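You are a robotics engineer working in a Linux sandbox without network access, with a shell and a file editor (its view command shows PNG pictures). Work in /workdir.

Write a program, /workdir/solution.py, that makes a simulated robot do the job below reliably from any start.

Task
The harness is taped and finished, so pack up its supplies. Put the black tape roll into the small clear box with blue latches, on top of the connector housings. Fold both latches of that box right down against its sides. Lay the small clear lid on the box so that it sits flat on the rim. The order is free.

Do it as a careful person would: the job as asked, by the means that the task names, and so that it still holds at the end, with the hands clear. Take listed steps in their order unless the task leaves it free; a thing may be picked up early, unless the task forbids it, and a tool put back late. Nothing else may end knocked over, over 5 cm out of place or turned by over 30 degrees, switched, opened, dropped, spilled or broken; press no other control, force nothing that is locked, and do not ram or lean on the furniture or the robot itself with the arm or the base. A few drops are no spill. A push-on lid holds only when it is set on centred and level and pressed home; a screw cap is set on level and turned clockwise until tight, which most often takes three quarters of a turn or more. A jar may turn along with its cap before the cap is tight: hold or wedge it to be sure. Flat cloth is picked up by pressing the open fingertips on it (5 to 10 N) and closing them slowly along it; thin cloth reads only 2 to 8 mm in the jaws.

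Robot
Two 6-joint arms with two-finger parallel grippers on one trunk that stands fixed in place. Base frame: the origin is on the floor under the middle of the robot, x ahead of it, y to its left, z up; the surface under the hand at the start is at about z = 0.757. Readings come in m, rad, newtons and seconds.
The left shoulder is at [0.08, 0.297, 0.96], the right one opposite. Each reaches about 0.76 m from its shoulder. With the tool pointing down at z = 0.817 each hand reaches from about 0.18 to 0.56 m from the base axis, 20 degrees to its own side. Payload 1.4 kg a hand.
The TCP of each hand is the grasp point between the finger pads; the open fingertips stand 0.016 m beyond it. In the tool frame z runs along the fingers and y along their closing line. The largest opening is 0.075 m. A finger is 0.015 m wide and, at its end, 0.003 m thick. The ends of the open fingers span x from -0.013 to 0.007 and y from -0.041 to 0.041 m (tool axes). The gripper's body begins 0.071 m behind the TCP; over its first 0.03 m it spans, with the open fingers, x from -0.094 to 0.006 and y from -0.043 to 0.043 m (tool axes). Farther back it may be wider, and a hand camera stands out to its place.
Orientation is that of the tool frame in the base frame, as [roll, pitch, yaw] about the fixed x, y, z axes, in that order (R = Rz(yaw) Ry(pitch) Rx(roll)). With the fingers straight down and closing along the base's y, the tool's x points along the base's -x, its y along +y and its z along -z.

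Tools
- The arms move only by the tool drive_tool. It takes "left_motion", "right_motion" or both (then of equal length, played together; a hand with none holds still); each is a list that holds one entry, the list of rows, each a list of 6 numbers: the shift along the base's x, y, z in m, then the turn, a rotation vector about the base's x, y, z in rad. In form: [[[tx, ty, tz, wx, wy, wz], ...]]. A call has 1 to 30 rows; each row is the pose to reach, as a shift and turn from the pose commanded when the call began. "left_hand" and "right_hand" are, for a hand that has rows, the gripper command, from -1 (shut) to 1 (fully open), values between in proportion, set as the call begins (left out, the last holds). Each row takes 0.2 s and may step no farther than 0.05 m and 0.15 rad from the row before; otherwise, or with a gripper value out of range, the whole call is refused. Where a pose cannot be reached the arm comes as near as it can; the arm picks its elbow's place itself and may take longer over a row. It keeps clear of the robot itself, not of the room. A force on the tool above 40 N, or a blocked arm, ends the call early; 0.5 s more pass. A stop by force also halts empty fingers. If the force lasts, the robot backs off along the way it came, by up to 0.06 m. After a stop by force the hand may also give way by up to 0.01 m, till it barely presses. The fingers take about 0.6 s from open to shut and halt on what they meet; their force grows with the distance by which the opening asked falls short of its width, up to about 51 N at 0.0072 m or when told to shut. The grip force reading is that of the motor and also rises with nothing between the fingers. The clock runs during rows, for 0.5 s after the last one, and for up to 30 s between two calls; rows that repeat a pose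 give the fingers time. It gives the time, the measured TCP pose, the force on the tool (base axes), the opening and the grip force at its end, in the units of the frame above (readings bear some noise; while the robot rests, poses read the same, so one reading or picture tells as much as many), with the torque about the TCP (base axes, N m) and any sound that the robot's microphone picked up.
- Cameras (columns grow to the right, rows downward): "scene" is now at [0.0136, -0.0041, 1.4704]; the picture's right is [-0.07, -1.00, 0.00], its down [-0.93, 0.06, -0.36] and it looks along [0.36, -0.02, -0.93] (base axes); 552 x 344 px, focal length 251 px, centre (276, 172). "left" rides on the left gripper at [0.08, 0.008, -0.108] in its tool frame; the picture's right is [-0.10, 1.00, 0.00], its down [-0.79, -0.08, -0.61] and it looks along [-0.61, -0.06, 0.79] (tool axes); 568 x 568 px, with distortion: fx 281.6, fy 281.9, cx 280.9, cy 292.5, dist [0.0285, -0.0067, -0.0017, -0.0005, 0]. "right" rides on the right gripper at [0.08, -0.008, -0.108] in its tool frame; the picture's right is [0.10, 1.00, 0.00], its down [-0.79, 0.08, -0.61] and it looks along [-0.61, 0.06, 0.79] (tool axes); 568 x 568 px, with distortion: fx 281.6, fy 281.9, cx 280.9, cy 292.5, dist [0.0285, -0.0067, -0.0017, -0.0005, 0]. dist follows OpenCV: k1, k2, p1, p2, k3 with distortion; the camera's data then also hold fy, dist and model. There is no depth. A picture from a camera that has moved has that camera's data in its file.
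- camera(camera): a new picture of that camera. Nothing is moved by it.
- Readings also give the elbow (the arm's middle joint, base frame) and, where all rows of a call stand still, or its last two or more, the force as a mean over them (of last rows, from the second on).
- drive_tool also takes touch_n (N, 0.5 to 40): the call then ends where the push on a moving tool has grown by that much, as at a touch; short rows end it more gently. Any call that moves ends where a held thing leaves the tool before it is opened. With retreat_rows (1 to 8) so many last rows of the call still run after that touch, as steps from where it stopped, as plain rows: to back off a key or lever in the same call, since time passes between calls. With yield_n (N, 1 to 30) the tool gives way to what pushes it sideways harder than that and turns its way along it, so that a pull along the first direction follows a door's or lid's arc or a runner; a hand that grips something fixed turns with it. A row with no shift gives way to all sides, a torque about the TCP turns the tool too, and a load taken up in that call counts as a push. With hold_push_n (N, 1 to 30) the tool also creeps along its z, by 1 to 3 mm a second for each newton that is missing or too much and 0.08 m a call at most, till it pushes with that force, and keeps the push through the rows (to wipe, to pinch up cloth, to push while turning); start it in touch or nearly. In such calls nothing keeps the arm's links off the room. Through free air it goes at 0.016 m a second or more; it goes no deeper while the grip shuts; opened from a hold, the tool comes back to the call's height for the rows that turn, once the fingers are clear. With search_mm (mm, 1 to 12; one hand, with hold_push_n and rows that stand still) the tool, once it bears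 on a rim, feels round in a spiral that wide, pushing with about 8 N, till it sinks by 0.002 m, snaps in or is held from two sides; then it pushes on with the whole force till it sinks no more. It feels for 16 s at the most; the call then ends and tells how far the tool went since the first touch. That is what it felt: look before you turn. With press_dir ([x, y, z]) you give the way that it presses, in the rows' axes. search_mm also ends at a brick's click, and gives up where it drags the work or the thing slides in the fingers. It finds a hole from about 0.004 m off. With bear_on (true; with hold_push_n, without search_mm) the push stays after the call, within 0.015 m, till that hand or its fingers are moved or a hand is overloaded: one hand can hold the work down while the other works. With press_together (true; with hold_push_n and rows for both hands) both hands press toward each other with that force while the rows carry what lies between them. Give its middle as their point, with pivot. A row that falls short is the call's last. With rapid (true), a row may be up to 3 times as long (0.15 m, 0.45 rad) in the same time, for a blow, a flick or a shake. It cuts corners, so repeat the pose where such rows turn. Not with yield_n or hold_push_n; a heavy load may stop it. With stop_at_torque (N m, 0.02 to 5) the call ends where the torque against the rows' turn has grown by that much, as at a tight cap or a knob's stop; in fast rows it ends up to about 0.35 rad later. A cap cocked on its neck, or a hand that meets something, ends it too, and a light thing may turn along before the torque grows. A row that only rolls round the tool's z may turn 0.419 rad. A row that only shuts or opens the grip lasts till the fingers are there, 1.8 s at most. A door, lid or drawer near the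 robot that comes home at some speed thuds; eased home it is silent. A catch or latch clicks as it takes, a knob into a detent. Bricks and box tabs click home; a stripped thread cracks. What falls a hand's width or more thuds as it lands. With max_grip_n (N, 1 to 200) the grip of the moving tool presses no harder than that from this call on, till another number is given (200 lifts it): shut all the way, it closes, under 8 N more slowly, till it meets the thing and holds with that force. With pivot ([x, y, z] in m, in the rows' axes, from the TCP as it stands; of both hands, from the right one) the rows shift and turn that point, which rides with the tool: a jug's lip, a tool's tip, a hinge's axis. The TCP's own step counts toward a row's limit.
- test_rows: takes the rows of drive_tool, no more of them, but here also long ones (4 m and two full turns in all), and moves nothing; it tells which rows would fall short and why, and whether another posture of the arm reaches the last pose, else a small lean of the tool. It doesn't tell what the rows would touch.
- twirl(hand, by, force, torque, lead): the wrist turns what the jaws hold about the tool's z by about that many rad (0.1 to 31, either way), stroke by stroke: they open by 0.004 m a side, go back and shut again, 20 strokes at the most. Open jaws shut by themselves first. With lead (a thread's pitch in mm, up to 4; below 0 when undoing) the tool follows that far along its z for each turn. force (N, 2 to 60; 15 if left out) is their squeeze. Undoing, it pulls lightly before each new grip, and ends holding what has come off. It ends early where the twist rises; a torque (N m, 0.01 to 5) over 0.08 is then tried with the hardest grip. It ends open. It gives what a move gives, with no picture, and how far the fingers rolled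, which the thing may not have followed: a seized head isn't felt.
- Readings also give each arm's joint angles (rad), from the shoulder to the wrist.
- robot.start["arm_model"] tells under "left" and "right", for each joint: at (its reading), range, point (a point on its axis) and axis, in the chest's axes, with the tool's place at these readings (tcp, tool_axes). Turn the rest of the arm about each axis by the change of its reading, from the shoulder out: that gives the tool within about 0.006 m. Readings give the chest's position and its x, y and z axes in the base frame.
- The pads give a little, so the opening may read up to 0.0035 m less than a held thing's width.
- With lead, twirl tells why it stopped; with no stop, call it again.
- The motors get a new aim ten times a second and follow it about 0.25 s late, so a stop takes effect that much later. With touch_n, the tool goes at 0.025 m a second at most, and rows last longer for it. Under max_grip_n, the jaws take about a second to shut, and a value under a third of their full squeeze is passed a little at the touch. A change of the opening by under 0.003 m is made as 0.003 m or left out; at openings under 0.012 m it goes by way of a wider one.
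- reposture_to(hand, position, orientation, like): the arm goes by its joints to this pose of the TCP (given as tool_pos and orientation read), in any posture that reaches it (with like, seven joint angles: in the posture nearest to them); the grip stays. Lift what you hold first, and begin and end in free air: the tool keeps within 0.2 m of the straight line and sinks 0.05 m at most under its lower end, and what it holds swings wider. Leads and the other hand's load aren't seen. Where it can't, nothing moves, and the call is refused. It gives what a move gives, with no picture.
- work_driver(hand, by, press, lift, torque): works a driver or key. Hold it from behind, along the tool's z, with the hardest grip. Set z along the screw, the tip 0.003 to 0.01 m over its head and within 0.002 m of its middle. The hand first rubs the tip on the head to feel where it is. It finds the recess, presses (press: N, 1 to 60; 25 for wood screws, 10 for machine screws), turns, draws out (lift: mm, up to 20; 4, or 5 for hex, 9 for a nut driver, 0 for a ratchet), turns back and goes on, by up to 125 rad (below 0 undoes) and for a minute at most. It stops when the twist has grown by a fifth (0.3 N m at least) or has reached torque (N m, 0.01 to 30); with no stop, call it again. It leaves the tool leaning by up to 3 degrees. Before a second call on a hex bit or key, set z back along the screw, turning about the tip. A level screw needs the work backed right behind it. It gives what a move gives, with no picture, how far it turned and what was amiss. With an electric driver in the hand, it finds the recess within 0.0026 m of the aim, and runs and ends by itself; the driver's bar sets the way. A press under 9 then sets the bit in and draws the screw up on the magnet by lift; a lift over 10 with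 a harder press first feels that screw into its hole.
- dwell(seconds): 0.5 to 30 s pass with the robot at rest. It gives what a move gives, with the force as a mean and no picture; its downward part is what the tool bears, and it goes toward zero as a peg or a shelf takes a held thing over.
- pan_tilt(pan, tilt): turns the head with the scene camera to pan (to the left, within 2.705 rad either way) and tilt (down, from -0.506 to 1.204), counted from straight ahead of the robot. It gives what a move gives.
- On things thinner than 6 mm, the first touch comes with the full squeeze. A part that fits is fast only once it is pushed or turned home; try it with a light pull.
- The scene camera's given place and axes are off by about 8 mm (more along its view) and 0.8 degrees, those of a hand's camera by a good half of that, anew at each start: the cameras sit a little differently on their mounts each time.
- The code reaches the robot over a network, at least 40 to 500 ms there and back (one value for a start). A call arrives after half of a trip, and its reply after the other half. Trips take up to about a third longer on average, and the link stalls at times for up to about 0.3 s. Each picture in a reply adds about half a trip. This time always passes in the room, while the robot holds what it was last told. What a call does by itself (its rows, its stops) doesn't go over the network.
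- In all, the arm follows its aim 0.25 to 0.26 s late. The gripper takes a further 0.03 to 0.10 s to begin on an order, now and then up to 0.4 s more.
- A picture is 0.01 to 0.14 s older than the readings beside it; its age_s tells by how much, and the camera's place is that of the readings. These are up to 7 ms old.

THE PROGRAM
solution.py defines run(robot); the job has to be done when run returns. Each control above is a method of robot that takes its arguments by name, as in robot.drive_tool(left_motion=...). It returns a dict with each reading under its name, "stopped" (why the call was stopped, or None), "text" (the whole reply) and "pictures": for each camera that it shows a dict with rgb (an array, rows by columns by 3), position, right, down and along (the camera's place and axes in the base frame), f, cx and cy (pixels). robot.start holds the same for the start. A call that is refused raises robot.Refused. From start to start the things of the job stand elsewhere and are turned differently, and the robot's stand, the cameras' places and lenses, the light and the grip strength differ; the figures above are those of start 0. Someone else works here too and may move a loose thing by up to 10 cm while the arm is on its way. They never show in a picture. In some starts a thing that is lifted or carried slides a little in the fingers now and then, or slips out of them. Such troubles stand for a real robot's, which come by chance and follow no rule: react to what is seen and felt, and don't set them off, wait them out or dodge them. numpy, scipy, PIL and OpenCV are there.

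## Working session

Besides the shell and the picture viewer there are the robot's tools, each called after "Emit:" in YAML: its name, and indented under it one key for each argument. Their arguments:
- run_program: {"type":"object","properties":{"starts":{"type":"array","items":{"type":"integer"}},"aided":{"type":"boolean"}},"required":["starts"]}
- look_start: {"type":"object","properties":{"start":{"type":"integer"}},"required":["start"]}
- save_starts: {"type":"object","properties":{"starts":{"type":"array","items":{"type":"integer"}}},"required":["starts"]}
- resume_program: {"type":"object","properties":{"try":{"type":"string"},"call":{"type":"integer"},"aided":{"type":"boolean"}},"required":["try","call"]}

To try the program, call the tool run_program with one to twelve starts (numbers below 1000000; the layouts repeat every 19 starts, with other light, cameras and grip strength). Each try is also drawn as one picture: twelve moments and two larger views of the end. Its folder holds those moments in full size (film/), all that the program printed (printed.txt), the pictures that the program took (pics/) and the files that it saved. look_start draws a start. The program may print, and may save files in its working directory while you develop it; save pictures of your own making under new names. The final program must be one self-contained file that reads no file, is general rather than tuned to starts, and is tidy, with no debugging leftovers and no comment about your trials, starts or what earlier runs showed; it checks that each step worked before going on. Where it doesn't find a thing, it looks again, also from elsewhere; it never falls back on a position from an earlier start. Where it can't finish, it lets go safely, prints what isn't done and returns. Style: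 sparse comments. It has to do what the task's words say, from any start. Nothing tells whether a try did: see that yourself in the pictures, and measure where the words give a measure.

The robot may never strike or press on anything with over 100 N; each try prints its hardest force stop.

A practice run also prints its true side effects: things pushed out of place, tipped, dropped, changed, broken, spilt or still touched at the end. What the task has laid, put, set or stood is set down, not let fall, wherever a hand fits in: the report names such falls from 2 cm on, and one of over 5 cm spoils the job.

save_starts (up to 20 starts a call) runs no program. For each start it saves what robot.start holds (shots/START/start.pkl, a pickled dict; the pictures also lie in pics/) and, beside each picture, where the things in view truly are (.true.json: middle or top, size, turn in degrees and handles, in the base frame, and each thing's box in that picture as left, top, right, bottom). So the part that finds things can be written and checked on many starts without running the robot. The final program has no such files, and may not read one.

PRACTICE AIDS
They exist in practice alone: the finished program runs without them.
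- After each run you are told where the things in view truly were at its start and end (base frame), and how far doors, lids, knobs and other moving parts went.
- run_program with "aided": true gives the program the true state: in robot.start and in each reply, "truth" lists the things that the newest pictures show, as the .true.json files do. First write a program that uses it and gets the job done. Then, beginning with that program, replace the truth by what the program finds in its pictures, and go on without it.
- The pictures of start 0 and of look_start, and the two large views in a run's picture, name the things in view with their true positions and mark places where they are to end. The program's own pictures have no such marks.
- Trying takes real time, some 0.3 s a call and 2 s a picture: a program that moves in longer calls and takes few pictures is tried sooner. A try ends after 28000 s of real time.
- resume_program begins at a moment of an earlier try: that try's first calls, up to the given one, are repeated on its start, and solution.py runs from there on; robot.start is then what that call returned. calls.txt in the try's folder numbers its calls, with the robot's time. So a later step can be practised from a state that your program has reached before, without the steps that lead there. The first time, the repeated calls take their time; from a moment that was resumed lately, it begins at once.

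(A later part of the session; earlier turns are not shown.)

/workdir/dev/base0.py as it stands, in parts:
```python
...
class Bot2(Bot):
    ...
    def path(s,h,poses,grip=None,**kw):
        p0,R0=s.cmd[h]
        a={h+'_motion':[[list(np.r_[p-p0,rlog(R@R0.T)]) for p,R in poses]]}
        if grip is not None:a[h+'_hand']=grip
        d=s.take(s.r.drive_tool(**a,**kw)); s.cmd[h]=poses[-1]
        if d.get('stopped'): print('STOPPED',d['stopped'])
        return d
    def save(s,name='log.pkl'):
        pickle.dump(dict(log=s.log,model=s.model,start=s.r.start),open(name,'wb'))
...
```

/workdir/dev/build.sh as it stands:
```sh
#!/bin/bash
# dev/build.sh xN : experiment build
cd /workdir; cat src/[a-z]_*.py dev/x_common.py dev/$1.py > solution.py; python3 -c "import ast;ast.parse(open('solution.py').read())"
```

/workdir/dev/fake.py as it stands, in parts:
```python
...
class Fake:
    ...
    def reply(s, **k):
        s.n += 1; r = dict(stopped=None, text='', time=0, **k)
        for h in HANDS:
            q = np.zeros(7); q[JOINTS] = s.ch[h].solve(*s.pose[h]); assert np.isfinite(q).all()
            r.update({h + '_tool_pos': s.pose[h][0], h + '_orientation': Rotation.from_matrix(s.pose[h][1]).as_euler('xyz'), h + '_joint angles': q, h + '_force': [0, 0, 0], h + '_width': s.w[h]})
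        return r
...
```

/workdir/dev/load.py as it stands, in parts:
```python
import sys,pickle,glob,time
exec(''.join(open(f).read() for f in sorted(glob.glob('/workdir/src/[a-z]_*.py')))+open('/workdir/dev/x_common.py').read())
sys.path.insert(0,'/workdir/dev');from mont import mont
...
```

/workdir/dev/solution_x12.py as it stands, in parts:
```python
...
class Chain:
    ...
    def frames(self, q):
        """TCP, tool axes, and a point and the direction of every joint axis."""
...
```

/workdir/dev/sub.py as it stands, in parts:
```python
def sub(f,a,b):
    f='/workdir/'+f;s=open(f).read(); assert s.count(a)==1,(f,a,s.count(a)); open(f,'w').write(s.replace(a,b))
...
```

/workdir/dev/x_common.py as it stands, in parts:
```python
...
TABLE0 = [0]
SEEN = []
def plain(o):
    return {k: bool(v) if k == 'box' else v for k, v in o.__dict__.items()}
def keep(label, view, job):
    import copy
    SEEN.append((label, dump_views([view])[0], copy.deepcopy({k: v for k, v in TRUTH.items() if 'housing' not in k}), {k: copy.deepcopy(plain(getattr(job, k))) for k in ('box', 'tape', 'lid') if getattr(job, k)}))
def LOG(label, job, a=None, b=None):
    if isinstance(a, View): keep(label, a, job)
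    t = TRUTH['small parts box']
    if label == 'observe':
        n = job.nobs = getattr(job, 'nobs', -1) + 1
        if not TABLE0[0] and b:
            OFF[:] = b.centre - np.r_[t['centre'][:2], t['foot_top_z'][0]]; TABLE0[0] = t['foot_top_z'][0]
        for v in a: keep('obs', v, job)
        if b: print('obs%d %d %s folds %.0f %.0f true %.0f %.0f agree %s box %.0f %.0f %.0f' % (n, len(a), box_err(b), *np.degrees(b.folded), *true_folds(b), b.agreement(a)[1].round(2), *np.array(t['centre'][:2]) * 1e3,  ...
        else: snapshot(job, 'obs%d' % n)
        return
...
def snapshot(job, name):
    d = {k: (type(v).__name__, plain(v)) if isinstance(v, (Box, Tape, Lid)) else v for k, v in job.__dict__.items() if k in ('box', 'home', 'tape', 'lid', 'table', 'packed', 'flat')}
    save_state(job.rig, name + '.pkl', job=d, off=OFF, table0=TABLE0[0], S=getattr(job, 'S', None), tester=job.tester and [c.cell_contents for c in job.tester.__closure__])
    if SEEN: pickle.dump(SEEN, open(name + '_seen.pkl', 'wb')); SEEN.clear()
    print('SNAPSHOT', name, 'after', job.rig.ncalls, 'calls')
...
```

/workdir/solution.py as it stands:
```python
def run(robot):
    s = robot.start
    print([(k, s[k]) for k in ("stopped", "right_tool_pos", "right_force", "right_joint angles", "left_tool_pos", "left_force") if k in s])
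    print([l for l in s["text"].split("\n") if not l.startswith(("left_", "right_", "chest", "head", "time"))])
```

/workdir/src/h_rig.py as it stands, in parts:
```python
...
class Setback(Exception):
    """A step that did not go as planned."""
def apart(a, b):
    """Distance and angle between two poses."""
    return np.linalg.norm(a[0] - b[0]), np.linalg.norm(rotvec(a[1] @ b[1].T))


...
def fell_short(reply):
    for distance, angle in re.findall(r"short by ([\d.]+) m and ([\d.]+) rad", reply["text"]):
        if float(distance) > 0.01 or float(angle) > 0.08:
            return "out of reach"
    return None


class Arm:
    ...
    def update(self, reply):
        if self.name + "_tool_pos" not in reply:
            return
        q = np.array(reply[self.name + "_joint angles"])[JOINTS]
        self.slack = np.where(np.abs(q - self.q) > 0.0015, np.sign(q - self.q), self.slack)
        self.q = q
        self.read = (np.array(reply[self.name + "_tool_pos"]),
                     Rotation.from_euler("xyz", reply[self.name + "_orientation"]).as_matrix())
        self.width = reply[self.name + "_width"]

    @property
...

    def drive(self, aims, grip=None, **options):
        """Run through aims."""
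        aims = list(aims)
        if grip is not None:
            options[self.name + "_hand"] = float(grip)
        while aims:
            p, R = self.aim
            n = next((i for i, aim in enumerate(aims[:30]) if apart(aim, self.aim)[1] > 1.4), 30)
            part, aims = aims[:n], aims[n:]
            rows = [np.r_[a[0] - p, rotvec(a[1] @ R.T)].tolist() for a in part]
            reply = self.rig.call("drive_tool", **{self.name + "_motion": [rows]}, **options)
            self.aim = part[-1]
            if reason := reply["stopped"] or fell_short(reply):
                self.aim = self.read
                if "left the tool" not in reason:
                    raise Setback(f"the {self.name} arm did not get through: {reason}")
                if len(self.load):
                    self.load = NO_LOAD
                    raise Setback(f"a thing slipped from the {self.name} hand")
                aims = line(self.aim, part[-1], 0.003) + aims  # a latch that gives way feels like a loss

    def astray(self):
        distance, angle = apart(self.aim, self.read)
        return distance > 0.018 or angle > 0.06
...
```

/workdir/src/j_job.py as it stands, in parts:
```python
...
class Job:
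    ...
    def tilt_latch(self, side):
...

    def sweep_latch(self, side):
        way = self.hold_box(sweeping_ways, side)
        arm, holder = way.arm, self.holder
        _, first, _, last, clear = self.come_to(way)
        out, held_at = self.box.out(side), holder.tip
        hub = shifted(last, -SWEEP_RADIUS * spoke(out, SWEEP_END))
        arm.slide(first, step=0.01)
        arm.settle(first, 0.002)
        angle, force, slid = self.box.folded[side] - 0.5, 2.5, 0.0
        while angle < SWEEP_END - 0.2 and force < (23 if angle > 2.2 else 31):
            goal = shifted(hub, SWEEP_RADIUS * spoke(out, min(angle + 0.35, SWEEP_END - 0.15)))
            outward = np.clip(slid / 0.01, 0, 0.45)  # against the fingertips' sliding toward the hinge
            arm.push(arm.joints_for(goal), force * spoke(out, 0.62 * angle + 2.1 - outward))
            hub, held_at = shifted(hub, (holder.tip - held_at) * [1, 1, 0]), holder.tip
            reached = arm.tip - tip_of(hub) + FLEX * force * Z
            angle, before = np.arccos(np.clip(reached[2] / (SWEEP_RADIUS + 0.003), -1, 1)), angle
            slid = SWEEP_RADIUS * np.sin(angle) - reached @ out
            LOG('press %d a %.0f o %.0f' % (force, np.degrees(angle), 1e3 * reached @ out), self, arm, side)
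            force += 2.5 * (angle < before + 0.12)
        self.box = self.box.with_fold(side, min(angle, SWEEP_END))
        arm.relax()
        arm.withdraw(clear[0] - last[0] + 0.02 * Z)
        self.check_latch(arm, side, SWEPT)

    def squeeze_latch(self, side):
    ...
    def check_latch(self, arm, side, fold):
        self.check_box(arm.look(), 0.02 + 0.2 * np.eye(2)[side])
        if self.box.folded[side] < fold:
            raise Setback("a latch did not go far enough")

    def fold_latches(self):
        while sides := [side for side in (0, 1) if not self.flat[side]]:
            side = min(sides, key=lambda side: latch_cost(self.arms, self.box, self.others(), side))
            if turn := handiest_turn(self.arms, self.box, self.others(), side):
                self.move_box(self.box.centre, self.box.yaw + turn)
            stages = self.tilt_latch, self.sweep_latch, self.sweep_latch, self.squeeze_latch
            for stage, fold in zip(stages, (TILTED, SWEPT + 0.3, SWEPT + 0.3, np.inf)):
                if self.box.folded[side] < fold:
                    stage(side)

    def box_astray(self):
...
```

```bash
cd /workdir && cp -r src dev/src_v8 && python3 - <<'EOF'
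import sys; sys.path.insert(0,'dev')
from sub import sub
sub('src/h_rig.py','''        self.width = reply[self.name + "_width"]
''','''        self.width, self.force, self.moment = (reply[self.name + key] for key in ("_width", "_force", "_moment"))
''')
sub('src/h_rig.py','''    def drive(self, aims, grip=None, **options):
''','''    def gave_way(self):
        """Whether the motors' torque shows that the robot has dropped a push, so that it aims where it stands."""
        p, _, points, axes = self.chain.frames(self.q)
        torque = np.cross(axes, p - points) @ self.force + axes @ self.moment
        felt = self.chain.frames(self.q - torque / STIFFNESS)[:2]
        LOG('felt', self, felt)
        return apart(felt, self.aim)[0] > apart(felt, self.read)[0] + 0.015

    def drive(self, aims, grip=None, **options):
''')
sub('src/h_rig.py','''            if reason := reply["stopped"] or fell_short(reply):
                self.aim = self.read
''','''            slack = [arm for arm in self.rig.arms if arm.gave_way()]
            for arm in slack:
                arm.aim = arm.read
            if reason := reply["stopped"] or fell_short(reply):
                self.aim = self.read
''')
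sub('src/h_rig.py','''  # a latch that gives way feels like a loss
''','''  # a latch that gives way feels like a loss
            if slack:
                raise Setback(f"the {slack[0].name} arm gave way")
''')
sub('dev/x_common.py','''    if isinstance(a, View): keep(label, a, job)
''','''    if label == 'felt':
        FELT.append(np.r_[job.rig.ncalls, job.side, job.aim[0] - job.read[0], a[0] - job.read[0]]); return
    if isinstance(a, View): keep(label, a, job)
''')
sub('dev/x_common.py','''SEEN = []
''','''SEEN = []
FELT = []
''')
sub('dev/x_common.py','''    if SEEN: pickle''','''    np.save('felt.npy', np.array(FELT))
    if SEEN: pickle''')
sub('src/j_job.py','''    def sweep_latch(self, side):''','''    def sweep_latch(self, side, least):''')
sub('src/j_job.py','''        while angle < SWEEP_END - 0.2 and force < (23 if angle > 2.2 else 31):''','''        while angle < SWEEP_END - 0.2 and force < (23 if angle > 2.2 else 31) and slid > -0.0085:''')
sub('src/j_job.py','''        self.check_latch(arm, side, SWEPT)''','''        self.check_latch(arm, side, least)''')
sub('src/j_job.py','''            stages = self.tilt_latch, self.sweep_latch, self.sweep_latch, self.squeeze_latch
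            for stage, fold in zip(stages, (TILTED, SWEPT + 0.3, SWEPT + 0.3, np.inf)):
                if self.box.folded[side] < fold:
                    stage(side)
''','''            if self.box.folded[side] < TILTED:
                self.tilt_latch(side)
            for enough, least in (SWEPT + 0.3, TILTED), (SWEPT + 0.3, TILTED), (SWEPT, SWEPT):
                if self.box.folded[side] < enough:
                    self.sweep_latch(side, least)
            self.squeeze_latch(side)
''')
EOF
grep -n "left the tool" runs/0[45]*/log.txt | grep STOPPED | cut -c1-150 | head -20; cut -c1-200 runs/054_start205/log.txt
```

```text
runs/042_start8/log.txt:24:   STOPPED drive_tool stopped in row 6 (right hand): the held thing left the tool; the commanded pose is now the measured o
runs/053_start1020/log.txt:27:   STOPPED drive_tool stopped in row 4 (right hand): the held thing left the tool; the commanded pose is now the measure
runs/053_start1020/log.txt:42:   STOPPED drive_tool stopped in row 4 (left hand): the held thing left the tool; the commanded pose is now the measured
runs/053_start193/log.txt:34:   STOPPED drive_tool stopped in row 5 (right hand): the held thing left the tool; the commanded pose is now the measured
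runs/054_start204/log.txt:43:   STOPPED drive_tool stopped in row 5 (right hand): the held thing left the tool; the commanded pose is now the measured
runs/054_start204/log.txt:46:   STOPPED drive_tool stopped in row 1 (right hand): the held thing left the tool; the commanded pose is now the measured
runs/054_start208/log.txt:34:   STOPPED drive_tool stopped in row 5 (right hand): the held thing left the tool; the commanded pose is now the measured
obs0 27 err 0 0 -0.5 folds -1 -2 true 0 0 agree [0.9  0.93] box 519 46 -143
  tape [-1.  0.  8.] 0.24 lid [  2.   1. -10.] -0.4 0.40 0.71 | true tape -21 145 z 10 yaw -13 tilt 0  lid 185 -0 z 10 yaw -86 tilt 0
SNAPSHOT obs0 after 64 calls
chk err 2 2 -1.1 folds -1 -1 true 0 0 agree [0.95 0.95] box 519 46 -143
took r w 2.7; held r w 2.7; chk err 1 -0 0.2 folds -1 0 true 0 0 agree [0.74 0.85] box 518 46 -144
pinched l w 8.5; tilted l w 8.5; chk err 5 0 0.1 folds -1 72 true 0 60 agree [0.95 0.54] box 517 45 -144
chk err 9 -3 0.4 folds -2 70 true 0 60 agree [0.95 0.8 ] box 517 46 -144
2 a 57 o 12; 2 a 57 o 12; 5 a 56 o 13; 7 a 57 o 14; 10 a 55 o 14; 12 a 73 o 20; 12 a 76 o 19; 15 a 77 o 19; 17 a 79 o 19; 20 a 88 o 19; 20 a 91 o 19; 22 a 97 o 18; 25 a 98 o 19; 27 a 165 o 21; chk err
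chk err 3 -5 -1.2 folds -2 136 true 0 157 agree [0.7  0.42] box 499 48 -140
Setback: the box has moved.
obs1 8 err 1 1 -0.1 folds -1 153 true 0 157 agree [0.92 0.96] box 499 48 -140
  tape [ 0. -0.  8.] 0.27 lid [  1.   1. -10.] 0.2 0.35 0.47 | true tape -27 160 z 10 yaw -16 tilt 0  lid 171 4 z 10 yaw -89 tilt 0
SNAPSHOT obs1 after 147 calls
chk err -3 -1 -0.1 folds 1 153 true 0 157 agree [0.7 0.7] box 499 48 -140
bite     l tip 3 -13 folds [  0. 165.] w 18.9 F [0. 0. 1.] | box [0.493, 0.043] -137.0 tilt 2
flat     l tip -2 -14 folds [  0. 180.] w 12.3 F [ 4. -2. -0.] | box [0.497, 0.042] -139.0 tilt 0
chk err -2 0 0.3 folds -0 180 true 0 180 agree [0.72 0.94] box 497 42 -139
chk err 3 1 -1.2 folds -0 178 true 0 180 agree [0.96 0.96] box 497 42 -139
took r w 2.5; held r w 2.5; chk err 3 -4 -0.5 folds 1 178 true 0 180 agree [0.81 0.82] box 497 43 -140
pinched l w 8.3; tilted l w 8.5; Setback: a pose is out of the left arm's reach.
obs2 8 err 1 0 -0.5 folds 69 175 true 66 180 agree [0.94 0.9 ] box 498 44 -141
  tape [-0.  1.  7.] 0.30 lid [  1.   1. -10.] 0.8 0.34 0.57 | true tape -34 157 z 10 yaw -15 tilt 0  lid 167 5 z 10 yaw -88 tilt 0
SNAPSHOT obs2 after 218 calls
chk err 2 1 -0.7 folds 69 177 true 66 180 agree [0.97 0.94] box 498 44 -141
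took r w 2.7; held r w 2.7; chk err 2 -0 1.6 folds 69 177 true 66 180 agree [0.92 0.94] box 497 44 -142
2 a 62 o 17; 2 a 63 o 17; 5 a 64 o 18; 7 a 63 o 18; 10 a 63 o 19; 12 a 68 o 19; 15 a 98 o 25; 15 a 119 o 20; 15 a 127 o 17; 15 a 123 o 17; 17 a 123 o 16; 20 a 131 o 14; 20 a 146 o 13; chk err 0 4 0.4 
chk err 1 2 0.0 folds 145 178 true 143 180 agree [0.83 0.87] box 497 44 -142
bite     l tip 5 -11 folds [148. 180.] w 16.9 F [-1.  0. -1.] | box [0.505, 0.05] -143.0 tilt 0
flat     l tip -5 -13 folds [180. 180.] w 11.8 F [-1.  0.  1.] | box [0.497, 0.045] -142.0 tilt 3
chk err -2 2 -0.5 folds 180 177 true 180 180 agree [0.91 0.92] box 496 44 -142
obs3 8 err 1 1 -1.0 folds 179 178 true 180 180 agree [1.   0.94] box 496 44 -142
  tape [0. 0. 6.] 0.27 lid [  2.   2. -10.] 0.2 0.42 0.44 | true tape -38 158 z 10 yaw -14 tilt 0  lid 166 9 z 10 yaw -87 tilt 0
SNAPSHOT obs3 after 302 calls
tape (array([0., 0., 6.]), 0.124) (array([ 1., -0.,  7.]), 0.234) tape -38 158 z 10 yaw -14 tilt 0
grasped  r tipz 9.8 tape -38 161 z 10 yaw -13 tilt 0 w 61.6 F [-2.  0.  1.] | box [0.496, 0.044] -142.0 tilt 0
chk err 2 1 -1.1 folds 179 179 true 180 180 agree [0.92 0.97] box 496 44 -142
lowered  r tipz 25.7 tape -2 3 z 24 yaw -11 tilt 0 w 61.0 F [0. 0. 2.] | box [0.496, 0.044] -142.0 tilt 0
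obs4 8 err 1 1 -0.7 folds 178 178 true 180 180 agree [1.   0.96] box 496 44 -142
  tape [1. 1. 9.] 0.30 lid [  0.   0. -10.] -0.4 0.34 0.52 | true tape -1 2 z 24 yaw -11 tilt 0  lid 166 9 z 10 yaw -87 tilt 0
SNAPSHOT obs4 after 355 calls
lid 0.52 (array([  1.,  -0., -10.]), 0.1) (array([  0.,   0., -10.]), -0.4)
grasped  r tipz 11.1  lid 166 10 z 10 yaw -87 tilt 0 w 5.3 F [ 0. -1.  0.] | box [0.496, 0.044] -142.0 tilt 0
tape (array([0., 0., 9.]), 0.07) (array([1., 1., 9.]), 0.061) tape -1 2 z 24 yaw -11 tilt 0
over     r tipz 72.8  lid -1 3 z 70 yaw -1 tilt 1 w 5.2 F [-1. -1. -2.] | box [0.496, 0.044] -142.0 tilt 0
home     r tipz 66.5  lid -1 3 z 65 yaw -1 tilt 0 w 5.2 F [3. 3. 1.] | box [0.496, 0.044] -142.0 tilt 0
obs5 8 err 1 1 -0.8 folds 173 179 true 180 180 agree [0.85 0.93] box 496 44 -142
  tape [ 1.  1. 10.] 0.08 lid [ 1.  1. -9.] 0.7 0.46 0.68 | true tape -1 2 z 23 yaw -11 tilt 0  lid -1 3 z 65 yaw -1 tilt 0
SNAPSHOT obs5 after 413 calls
```

```bash
cd /workdir && grep -H "^lid " runs/05[34]*/log.txt | cut -c1-150; grep -H -B1 -A1 "Setback" runs/054_start{200,202,203,206,208,215}/log.txt | grep -v SNAP | cut -c9-200; bash dev/build.sh x12
```

```text
runs/053_start1005/log.txt:lid 0.89 (array([  1.,  -2., -10.]), 1.1) (array([  1.,  -1., -10.]), 0.2)
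runs/053_start1008/log.txt:lid 0.43 (array([  1.,  -2., -10.]), -0.1) (array([ -2.,  -2., -10.]), 0.3)
runs/053_start1010/log.txt:lid 0.08 (array([ -1.,   2., -10.]), 0.5) (array([  0.,   1., -10.]), -0.3)
runs/053_start1010/log.txt:lid 0.39 (array([ -2.,   1., -10.]), 0.1) (array([  0.,   1., -10.]), -0.3)
runs/053_start1020/log.txt:lid 0.46 (array([ -2.,  -2., -10.]), -0.5) (array([ -1.,   1., -10.]), -0.5)
runs/053_start1020/log.txt:lid 0.68 (array([ -1.,   1., -10.]), -0.9) (array([ -1.,   1., -10.]), -0.9)
runs/053_start193/log.txt:lid 0.82 (array([  3.,   2., -10.]), -0.3) (array([ -2.,   0., -10.]), -0.3)
runs/054_start200/log.txt:lid 0.18 (array([  2.,   3., -11.]), 1.2) (array([  1.,  -0., -11.]), -0.5)
runs/054_start200/log.txt:lid 0.3 (array([  2.,   2., -11.]), 1.4) (array([  1.,   0., -11.]), 0.1)
runs/054_start202/log.txt:lid 0.17 (array([ 5., -1., -9.]), 1.0) (array([ 1., -2., -9.]), 0.6)
runs/054_start202/log.txt:lid 0.55 (array([ 1., -3., -9.]), -1.0) (array([ 2.,  1., -9.]), 1.2)
runs/054_start202/log.txt:lid 0.73 (array([-1.,  0., -9.]), 0.2) (array([-1., -0., -9.]), 0.2)
runs/054_start203/log.txt:lid 0.65 (array([ -1.,  -1., -11.]), -0.1) (array([ -1.,   1., -11.]), -0.5)
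runs/054_start204/log.txt:lid -0.01 (array([-86., -18.,  -9.]), 5.9) (array([-85., -18.,  -9.]), 2.9)
runs/054_start204/log.txt:lid 1.0 (array([ 0., -2., -9.]), 1.4) (array([-0.,  0., -9.]), 0.6)
runs/054_start205/log.txt:lid 0.52 (array([  1.,  -0., -10.]), 0.1) (array([  0.,   0., -10.]), -0.4)
runs/054_start206/log.txt:lid 0.71 (array([ -0.,   2., -11.]), -1.4) (array([ -2.,  -0., -11.]), -0.9)
runs/054_start208/log.txt:lid 0.67 (array([  2.,  -3., -10.]), 0.2) (array([  2.,  -4., -10.]), 0.6)
runs/054_start208/log.txt:lid -0.02 (array([-20., -53., -10.]), 0.2) (array([-21., -59., -10.]), 0.6)
runs/054_start208/log.txt:lid 0.64 (array([  1.,  -4., -10.]), 1.0) (array([  2.,  -2., -10.]), 0.6)
runs/054_start215/log.txt:lid -0.43 (array([66., -7., -8.]), 2.5) (array([62.,  1., -8.]), 0.8)
runs/054_start215/log.txt:lid 0.41 (array([ 1.,  0., -8.]), 0.8) (array([ 0., -0., -8.]), 0.8)
_start200/log.txt-lid 0.18 (array([  2.,   3., -11.]), 1.2) (array([  1.,  -0., -11.]), -0.5)
_start200/log.txt:Setback: the lid is not where it was seen.
_start200/log.txt-obs3 8 err 0 1 -0.5 folds 178 177 true 180 180 agree [0.97 0.94] box 446 126 -114

_start202/log.txt-tape (array([-0.,  1.,  3.]), -0.002) (array([  0., -10.,   1.]), 0.026) tape 204 22 z 10 yaw 18 tilt 0
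_start202/log.txt:Setback: the tape has moved.
_start202/log.txt-obs2 8 err -1 -0 0.4 folds 176 180 true 180 180 agree [0.88 0.92] box 524 45 -60

_start202/log.txt-lid 0.17 (array([ 5., -1., -9.]), 1.0) (array([ 1., -2., -9.]), 0.6)
_start202/log.txt:Setback: the lid is not where it was seen.
_start202/log.txt-obs4 8 err -1 -0 -0.2 folds 176 180 true 180 180 agree [0.88 0.91] box 524 45 -60

_start203/log.txt-pinched r w 8.8; tilted r w 8.5; chk err -5 1 -1.6 folds 182 69 true 180 69 agree [0.39 0.69] box 498 110 -115
_start203/log.txt:Setback: the box is not as it was expected.
_start203/log.txt-obs1 8 err 0 1 -0.5 folds 182 70 true 180 69 agree [0.99 0.95] box 498 109 -115

_start206/log.txt-tape (array([-39.,  50.,  10.]), 0.001) (array([-29.,  53.,  17.]), 0.011) tape 401 80 z 10 yaw -14 tilt 0
_start206/log.txt:Setback: the tape has moved.
_start206/log.txt-obs2 8 err -1 1 -0.7 folds 179 176 true 180 180 agree [0.95 0.94] box 502 120 -94

_start208/log.txt-   TEXT 265 stopped in row 5 (right hand): the held thing left the tool; the commanded pose is now the measured one
_start208/log.txt:Setback: a thing slipped from the right hand.
_start208/log.txt-obs3 8 err 0 -0 -0.1 folds 181 177 true 180 180 agree [0.97 0.92] box 515 -104 -115

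_start208/log.txt-lid -0.02 (array([-20., -53., -10.]), 0.2) (array([-21., -59., -10.]), 0.6)
_start208/log.txt:Setback: the lid is not where it was seen.
_start208/log.txt-obs4 8 err 0 -0 0.0 folds 178 176 true 180 180 agree [0.96 0.9 ] box 515 -104 -115

_start215/log.txt-took l w 2.7; held l w 2.7; chk err 10 8 0.0 folds 180 -1 true 180 0 agree [-0.05 -0.38] box 514 -73 -144
_start215/log.txt:Setback: the box is not as it was expected.
_start215/log.txt-obs1 8 err 0 1 0.6 folds 181 -1 true 180 0 agree [1.   0.92] box 514 -73 -144

_start215/log.txt-lid -0.43 (array([66., -7., -8.]), 2.5) (array([62.,  1., -8.]), 0.8)
_start215/log.txt:Setback: the lid is not where it was seen.
_start215/log.txt-obs4 8 err -0 1 0.2 folds 181 176 true 180 180 agree [0.98 0.89] box 512 -75 -143
```

Emit:
run_program:
  starts: [204,209,210,211,212,213,214,216]
  aided: true

```text
start 204: the program ran to its end; ended at 1040 s after 530 calls; force stops 0; side effects: none; picture: runs/061_start204/film.png
truly, at the start (base frame, m): left latch of the small parts box middle [0.621, 0.1, 0.828], turned to 180.0 degrees (shut 0.0, open 180.0); right latch of the small parts box middle [0.536, 0.007, 0.828], turned to 180.0 degrees (shut 0.0, open 180.0); insulating tape middle [0.673, -0.061, 0.776], turned 31.0 degrees; small parts box middle [0.578, 0.054, 0.792], turned -132.0 degrees; small box lid middle [0.369, -0.139, 0.775], turned 168.0 degrees; small box rim top [0.578, 0.054, 0.82], turned -132.0 degrees; connector housing middle [0.524, 0.062, 0.774], turned 156.0 degrees; connector housing middle [0.545, 0.084, 0.774], turned 135.0 degrees; connector housing middle [0.547, 0.041, 0.774], turned -34.0 degrees; connector housing middle [0.565, 0.107, 0.774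], turned -131.0 degrees; connector housing middle [0.567, 0.064, 0.774], turned -113.0 degrees; connector housing middle [0.588, 0.086, 0.774], turned 116.0 degrees; connector housing middle [0.569, 0.021, 0.774], turned -23.0 degrees; connector housing middle [0.59, 0.043, 0.774], turned -132.0 degrees; 6-way harness connector middle [0.604, 0.193, 0.77], turned -133.0 degrees; small black harness plug middle [0.584, 0.277, 0.768], turned 133.0 degrees
truly, at the end (base frame, m): left latch of the small parts box middle [0.624, 0.102, 0.799], turned to -0.0 degrees (shut 0.0, open 180.0); right latch of the small parts box middle [0.528, 0.014, 0.799], turned to -0.0 degrees (shut 0.0, open 180.0); insulating tape middle [0.586, 0.065, 0.788], turned 81.0 degrees; small parts box middle [0.576, 0.058, 0.792], turned -137.0 degrees; small box lid middle [0.578, 0.058, 0.83], turned -137.0 degrees; small box rim top [0.576, 0.058, 0.82], turned -137.0 degrees
truly, parts that move: left latch of the small parts box turns from 0 (shut) to 180 (open) degrees: 180 at the start, -0 to 180 on the way, -0 at the end; right latch of the small parts box turns from 0 (shut) to 180 (open) degrees: 180 at the start, -0 to 180 on the way, -0 at the end; tester power switch turns from -22 (shut) to 22 (open) degrees: -22 at the start, -22 to -22 on the way, -22 at the end; test button slides from 0 (shut) to 4 (open) mm: -0 at the start, -0 to -0 on the way, -0 at the end
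["a pose is out of the left arm's reach.", 'a thing slipped from the right hand.', 'the right arm gave way.', 'the right arm gave way.', 'the right arm gave way.', 'the right arm gave way.'] []  lid -1 1 z 65 yaw 0 tilt 0

start 209: the program ran to its end; ended at 764 s after 370 calls; force stops 0; side effects: none; picture: runs/061_start209/film.png
truly, at the start (base frame, m): left latch of the small parts box middle [0.498, 0.196, 0.821], turned to 180.0 degrees (shut 0.0, open 180.0); right latch of the small parts box middle [0.424, 0.094, 0.821], turned to 180.0 degrees (shut 0.0, open 180.0); insulating tape middle [0.48, -0.212, 0.766], turned 19.0 degrees; small parts box middle [0.461, 0.145, 0.785], turned -126.0 degrees; small box lid middle [0.388, -0.03, 0.767], turned 120.0 degrees; small box rim top [0.461, 0.145, 0.812], turned -126.0 degrees; connector housing middle [0.406, 0.147, 0.766], turned 162.0 degrees; connector housing middle [0.423, 0.172, 0.766], turned 141.0 degrees; connector housing middle [0.441, 0.197, 0.766], turned -125.0 degrees; connector housing middle [0.43, 0.13, 0.766], turned -27.0 degrees; connector housing middle [0.448, 0.154, 0.766], turned -107.0 degrees; connector housing middle [0.466, 0.179, 0.766], turned 123.0 degrees; connector housing middle [0.473, 0.136, 0.766], turned -126.0 degrees; connector housing middle [0.455, 0.112, 0.766], turned -17.0 degrees; connector housing middle [0.491, 0.161, 0.766], turned 32.0 degrees; connector housing middle [0.48, 0.094, 0.766], turned -149.0 degrees
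truly, at the end (base frame, m): left latch of the small parts box middle [0.5, 0.195, 0.792], turned to -0.0 degrees (shut 0.0, open 180.0); right latch of the small parts box middle [0.422, 0.09, 0.792], turned to -0.0 degrees (shut 0.0, open 180.0); insulating tape middle [0.462, 0.137, 0.78], turned 19.0 degrees; small parts box middle [0.461, 0.143, 0.785], turned -127.0 degrees; small box lid middle [0.462, 0.141, 0.822], turned 53.0 degrees; small box rim top [0.461, 0.143, 0.812], turned -127.0 degrees; small black harness plug middle [0.504, 0.304, 0.76], turned 137.0 degrees
truly, parts that move: left latch of the small parts box turns from 0 (shut) to 180 (open) degrees: 180 at the start, -0 to 180 on the way, -0 at the end; right latch of the small parts box turns from 0 (shut) to 180 (open) degrees: 180 at the start, -0 to 180 on the way, -0 at the end; tester power switch turns from -22 (shut) to 22 (open) degrees: -22 at the start, -22 to -22 on the way, -22 at the end; test button slides from 0 (shut) to 4 (open) mm: -0 at the start, -0 to -0 on the way, -0 at the end
[] []  lid 1 2 z 65 yaw 0 tilt 0

start 210: the program ran to its end; ended at 1017 s after 483 calls; force stops 0; side effects: none; picture: runs/061_start210/film.png
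truly, at the start (base frame, m): left latch of the small parts box middle [0.555, 0.182, 0.825], turned to 180.0 degrees (shut 0.0, open 180.0); right latch of the small parts box middle [0.436, 0.222, 0.825], turned to 180.0 degrees (shut 0.0, open 180.0); insulating tape middle [0.665, -0.026, 0.77], turned 11.0 degrees; small parts box middle [0.495, 0.202, 0.789], turned 161.0 degrees; small box lid middle [0.339, 0.052, 0.771], turned 57.0 degrees; small box rim top [0.495, 0.202, 0.816], turned 161.0 degrees; grey lead terminal farther from the olive bench middle [0.57, -0.094, 0.763], turned 170.0 degrees; connector housing middle [0.462, 0.198, 0.77], turned -90.0 degrees; connector housing middle [0.471, 0.227, 0.77], turned -100.0 degrees; connector housing middle [0.452, 0.169, 0.77], turned 138.0 degrees; connector housing middle [0.481, 0.255, 0.77], turned 90.0 degrees; small plug housing middle [0.683, -0.348, 0.769], turned 49.0 degrees; connector housing middle [0.49, 0.188, 0.77], turned 161.0 degrees; small plug housing middle [0.697, -0.343, 0.783], turned -178.0 degrees; connector housing middle [0.5, 0.217, 0.77], turned -180.0 degrees; connector housing middle [0.481, 0.159, 0.77], turned -130.0 degrees
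truly, at the end (base frame, m): left latch of the small parts box middle [0.556, 0.179, 0.796], turned to -0.0 degrees (shut 0.0, open 180.0); right latch of the small parts box middle [0.433, 0.222, 0.796], turned to -0.0 degrees (shut 0.0, open 180.0); insulating tape middle [0.487, 0.174, 0.784], turned 68.0 degrees; small parts box middle [0.494, 0.201, 0.789], turned 161.0 degrees; small box lid middle [0.492, 0.201, 0.826], turned -20.0 degrees; small box rim top [0.494, 0.201, 0.816], turned 161.0 degrees; connector housing middle [0.481, 0.255, 0.77], turned 87.0 degrees; small black harness plug middle [0.546, 0.379, 0.764], turned 136.0 degrees; connector housing middle [0.473, 0.224, 0.77], turned -99.0 degrees; connector housing middle [0.508, 0.247, 0.77], turned 74.0 degrees
truly, parts that move: left latch of the small parts box turns from 0 (shut) to 180 (open) degrees: 180 at the start, -0 to 180 on the way, -0 at the end; right latch of the small parts box turns from 0 (shut) to 180 (open) degrees: 180 at the start, -0 to 180 on the way, -0 at the end; tester power switch turns from -22 (shut) to 22 (open) degrees: -22 at the start, -22 to -22 on the way, -22 at the end; test button slides from 0 (shut) to 4 (open) mm: -0 at the start, -0 to -0 on the way, -0 at the end
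['the left arm gave way.', 'the box is not as it was expected.', 'the box is not as it was expected.'] []  lid 2 1 z 65 yaw -1 tilt 0

start 211: the program ran to its end; ended at 1250 s after 564 calls; force stops 0; side effects: none; picture: runs/061_start211/film.png
truly, at the start (base frame, m): left latch of the small parts box middle [0.535, 0.155, 0.82], turned to 180.0 degrees (shut 0.0, open 180.0); right latch of the small parts box middle [0.455, 0.057, 0.82], turned to 180.0 degrees (shut 0.0, open 180.0); insulating tape middle [0.474, -0.172, 0.765], turned 116.0 degrees; small parts box middle [0.495, 0.106, 0.784], turned -129.0 degrees; small box lid middle [0.326, -0.115, 0.767], turned 142.0 degrees; small box rim top [0.495, 0.106, 0.811], turned -129.0 degrees; connector housing middle [0.441, 0.112, 0.765], turned 159.0 degrees; connector housing middle [0.464, 0.092, 0.765], turned -31.0 degrees; connector housing middle [0.488, 0.073, 0.765], turned -20.0 degrees; connector housing middle [0.511, 0.053, 0.765], turned -153.0 degrees; connector housing middle [0.46, 0.135, 0.765], turned 137.0 degrees; connector housing middle [0.484, 0.116, 0.765], turned -110.0 degrees; connector housing middle [0.507, 0.096, 0.765], turned -130.0 degrees; connector housing middle [0.531, 0.077, 0.765], turned -61.0 degrees; connector housing middle [0.479, 0.159, 0.765], turned -129.0 degrees; grey lead terminal farther from the olive bench middle [0.551, -0.209, 0.758], turned 164.0 degrees
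truly, at the end (base frame, m): left latch of the small parts box middle [0.532, 0.153, 0.791], turned to -0.0 degrees (shut 0.0, open 180.0); right latch of the small parts box middle [0.444, 0.056, 0.791], turned to -0.0 degrees (shut 0.0, open 180.0); insulating tape middle [0.485, 0.101, 0.779], turned 115.0 degrees; small parts box middle [0.488, 0.105, 0.784], turned -132.0 degrees; small box lid middle [0.485, 0.104, 0.822], turned -133.0 degrees; small box rim top [0.488, 0.105, 0.811], turned -132.0 degrees
truly, parts that move: left latch of the small parts box turns from 0 (shut) to 180 (open) degrees: 180 at the start, -0 to 180 on the way, -0 at the end; right latch of the small parts box turns from 0 (shut) to 180 (open) degrees: 180 at the start, -0 to 180 on the way, -0 at the end; test button slides from 0 (shut) to 4 (open) mm: -0 at the start, -0 to -0 on the way, -0 at the end; tester power switch turns from -22 (shut) to 22 (open) degrees: -22 at the start, -22 to -22 on the way, -22 at the end
['a latch did not go far enough.', 'the lid is not where it was seen.', 'the lid is not where it was seen.', 'the lid is not where it was seen.', 'the lid is not where it was seen.', 'the lid is not where it was seen.', 'a thing slipped from the left hand.'] []  lid 3 -2 z 65 yaw -1 tilt 0

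start 212: the program ran to its end; ended at 779 s after 424 calls; force stops 0; side effects: none; picture: runs/061_start212/film.png
truly, at the start (base frame, m): left latch of the small parts box middle [0.605, 0.087, 0.833], turned to 180.0 degrees (shut 0.0, open 180.0); right latch of the small parts box middle [0.485, 0.124, 0.833], turned to 180.0 degrees (shut 0.0, open 180.0); insulating tape middle [0.638, -0.168, 0.778], turned -126.0 degrees; small parts box middle [0.545, 0.105, 0.796], turned 163.0 degrees; small box lid middle [0.357, -0.04, 0.779], turned 84.0 degrees; small box rim top [0.545, 0.105, 0.824], turned 163.0 degrees; connector housing middle [0.502, 0.071, 0.778], turned 140.0 degrees; connector housing middle [0.511, 0.1, 0.778], turned -88.0 degrees; connector housing middle [0.52, 0.129, 0.778], turned -99.0 degrees; connector housing middle [0.529, 0.158, 0.778], turned 91.0 degrees; connector housing middle [0.531, 0.062, 0.778], turned -128.0 degrees; connector housing middle [0.54, 0.091, 0.778], turned 162.0 degrees; connector housing middle [0.55, 0.12, 0.778], turned -178.0 degrees; connector housing middle [0.559, 0.149, 0.778], turned 70.0 degrees; connector housing middle [0.561, 0.052, 0.778], turned -83.0 degrees; connector housing middle [0.57, 0.082, 0.778], turned -39.0 degrees
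truly, at the end (base frame, m): left latch of the small parts box middle [0.599, 0.091, 0.803], turned to -0.0 degrees (shut 0.0, open 180.0); right latch of the small parts box middle [0.475, 0.129, 0.803], turned to -0.0 degrees (shut 0.0, open 180.0); insulating tape middle [0.542, 0.108, 0.792], turned -80.0 degrees; small parts box middle [0.537, 0.11, 0.796], turned 163.0 degrees; small box lid middle [0.53, 0.11, 0.834], turned 162.0 degrees; small box rim top [0.537, 0.11, 0.824], turned 163.0 degrees
truly, parts that move: left latch of the small parts box turns from 0 (shut) to 180 (open) degrees: 180 at the start, -0 to 180 on the way, -0 at the end; right latch of the small parts box turns from 0 (shut) to 180 (open) degrees: 180 at the start, -0 to 180 on the way, -0 at the end; test button slides from 0 (shut) to 4 (open) mm: -0 at the start, -0 to -0 on the way, -0 at the end; tester power switch turns from -22 (shut) to 22 (open) degrees: -22 at the start, -22 to -22 on the way, -22 at the end
['the left arm gave way.'] []  lid 7 2 z 65 yaw -1 tilt 0

start 213: the program ran to its end; ended at 660 s after 313 calls; force stops 0; side effects: none; picture: runs/061_start213/film.png
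truly, at the start (base frame, m): left latch of the small parts box middle [0.481, 0.146, 0.829], turned to 180.0 degrees (shut 0.0, open 180.0); right latch of the small parts box middle [0.533, 0.031, 0.829], turned to 180.0 degrees (shut 0.0, open 180.0); insulating tape middle [0.54, -0.1, 0.775], turned -14.0 degrees; small parts box middle [0.507, 0.088, 0.793], turned -65.0 degrees; small box lid middle [0.396, -0.247, 0.775], turned 168.0 degrees; small box rim top [0.507, 0.088, 0.82], turned -65.0 degrees; connector housing middle [0.478, 0.042, 0.774], turned -137.0 degrees; connector housing middle [0.465, 0.069, 0.774], turned -159.0 degrees; connector housing middle [0.452, 0.097, 0.774], turned -65.0 degrees; connector housing middle [0.506, 0.054, 0.774], turned 33.0 degrees; connector housing middle [0.493, 0.082, 0.774], turned -46.0 degrees; connector housing middle [0.48, 0.11, 0.774], turned -177.0 degrees; connector housing middle [0.533, 0.067, 0.774], turned 44.0 degrees; connector housing middle [0.521, 0.095, 0.774], turned -66.0 degrees; connector housing middle [0.508, 0.122, 0.774], turned 93.0 degrees; connector housing middle [0.561, 0.08, 0.774], turned -89.0 degrees
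truly, at the end (base frame, m): left latch of the small parts box middle [0.478, 0.147, 0.8], turned to -0.0 degrees (shut 0.0, open 180.0); right latch of the small parts box middle [0.536, 0.03, 0.8], turned to -0.0 degrees (shut 0.0, open 180.0); insulating tape middle [0.507, 0.089, 0.788], turned -43.0 degrees; small parts box middle [0.507, 0.088, 0.793], turned -63.0 degrees; small box lid middle [0.509, 0.085, 0.83], turned 116.0 degrees; small box rim top [0.507, 0.088, 0.82], turned -63.0 degrees
truly, parts that move: left latch of the small parts box turns from 0 (shut) to 180 (open) degrees: 180 at the start, -0 to 180 on the way, -0 at the end; right latch of the small parts box turns from 0 (shut) to 180 (open) degrees: 180 at the start, -0 to 180 on the way, -0 at the end; tester power switch turns from -22 (shut) to 22 (open) degrees: -22 at the start, -22 to -22 on the way, -22 at the end; test button slides from 0 (shut) to 4 (open) mm: -0 at the start, -0 to -0 on the way, -0 at the end
[] []  lid 4 0 z 65 yaw -1 tilt 0

start 214: the program ran to its end; ended at 629 s after 345 calls; force stops 0; side effects: none; picture: runs/061_start214/film.png
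truly, at the start (base frame, m): left latch of the small parts box middle [0.561, 0.076, 0.83], turned to 180.0 degrees (shut 0.0, open 180.0); right latch of the small parts box middle [0.495, -0.031, 0.83], turned to 180.0 degrees (shut 0.0, open 180.0); insulating tape middle [0.586, -0.164, 0.775], turned 111.0 degrees; small parts box middle [0.528, 0.022, 0.794], turned -122.0 degrees; small box lid middle [0.415, -0.149, 0.777], turned 133.0 degrees; small box rim top [0.528, 0.022, 0.821], turned -122.0 degrees; connector housing middle [0.473, 0.021, 0.775], turned 166.0 degrees; connector housing middle [0.489, 0.046, 0.775], turned 145.0 degrees; grey lead terminal farther from the olive bench middle [0.519, -0.213, 0.768], turned 166.0 degrees; connector housing middle [0.499, 0.004, 0.775], turned -23.0 degrees; connector housing middle [0.505, 0.072, 0.775], turned -121.0 degrees; connector housing middle [0.525, -0.012, 0.775], turned -13.0 degrees; connector housing middle [0.515, 0.03, 0.775], turned -103.0 degrees; connector housing middle [0.531, 0.056, 0.775], turned 127.0 degrees; connector housing middle [0.551, -0.028, 0.775], turned -145.0 degrees; connector housing middle [0.541, 0.014, 0.775], turned -122.0 degrees
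truly, at the end (base frame, m): left latch of the small parts box middle [0.571, 0.076, 0.801], turned to -0.0 degrees (shut 0.0, open 180.0); right latch of the small parts box middle [0.497, -0.03, 0.801], turned to -0.0 degrees (shut 0.0, open 180.0); insulating tape middle [0.532, 0.023, 0.789], turned 142.0 degrees; small parts box middle [0.534, 0.023, 0.794], turned -125.0 degrees; small box lid middle [0.534, 0.023, 0.832], turned 55.0 degrees; small box rim top [0.534, 0.023, 0.821], turned -125.0 degrees
truly, parts that move: left latch of the small parts box turns from 0 (shut) to 180 (open) degrees: 180 at the start, -0 to 180 on the way, -0 at the end; right latch of the small parts box turns from 0 (shut) to 180 (open) degrees: 180 at the start, -0 to 180 on the way, -0 at the end; tester power switch turns from -22 (shut) to 22 (open) degrees: -22 at the start, -22 to -22 on the way, -22 at the end; test button slides from 0 (shut) to 4 (open) mm: -0 at the start, -0 to -0 on the way, -0 at the end
['the lid is not where it was seen.'] []  lid 0 0 z 65 yaw 0 tilt 0

start 216: the program ran to its end; ended at 866 s after 411 calls; force stops 0; side effects: none; picture: runs/061_start216/film.png
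truly, at the start (base frame, m): left latch of the small parts box middle [0.632, -0.07, 0.819], turned to 180.0 degrees (shut 0.0, open 180.0); right latch of the small parts box middle [0.531, 0.005, 0.819], turned to 180.0 degrees (shut 0.0, open 180.0); insulating tape middle [0.591, -0.216, 0.764], turned 13.0 degrees; small parts box middle [0.582, -0.033, 0.783], turned 143.0 degrees; small box lid middle [0.342, -0.174, 0.765], turned 113.0 degrees; small box rim top [0.582, -0.033, 0.81], turned 143.0 degrees; grey lead terminal farther from the olive bench middle [0.516, -0.263, 0.757], turned 160.0 degrees; connector housing middle [0.53, -0.051, 0.764], turned 120.0 degrees; 6-way harness connector middle [0.588, 0.121, 0.76], turned -140.0 degrees; connector housing middle [0.548, -0.027, 0.764], turned -108.0 degrees; connector housing middle [0.554, -0.069, 0.764], turned -148.0 degrees; small black harness plug middle [0.579, 0.206, 0.758], turned 125.0 degrees; connector housing middle [0.566, -0.002, 0.764], turned -118.0 degrees; black-sleeved harness branch middle [0.595, 0.167, 0.757]; connector housing middle [0.585, 0.022, 0.764], turned 71.0 degrees; connector housing middle [0.579, -0.088, 0.764], turned -103.0 degrees
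truly, at the end (base frame, m): left latch of the small parts box middle [0.625, -0.067, 0.79], turned to -0.0 degrees (shut 0.0, open 180.0); right latch of the small parts box middle [0.526, 0.016, 0.79], turned to -0.0 degrees (shut 0.0, open 180.0); insulating tape middle [0.572, -0.027, 0.778], turned 28.0 degrees; small parts box middle [0.576, -0.025, 0.783], turned 140.0 degrees; small box lid middle [0.574, -0.026, 0.82], turned 140.0 degrees; small box rim top [0.576, -0.025, 0.81], turned 140.0 degrees; small plug housing middle [0.576, -0.548, 0.771], turned 105.0 degrees
truly, parts that move: left latch of the small parts box turns from 0 (shut) to 180 (open) degrees: 180 at the start, -0 to 180 on the way, -0 at the end; right latch of the small parts box turns from 0 (shut) to 180 (open) degrees: 180 at the start, -0 to 180 on the way, -0 at the end; tester power switch turns from -22 (shut) to 22 (open) degrees: -22 at the start, -22 to -22 on the way, -22 at the end; test button slides from 0 (shut) to 4 (open) mm: -0 at the start, -0 to -0 on the way, -0 at the end
['the right arm gave way.', 'the lid is not where it was seen.', 'the lid is not where it was seen.'] []  lid 1 2 z 65 yaw 0 tilt 0
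```

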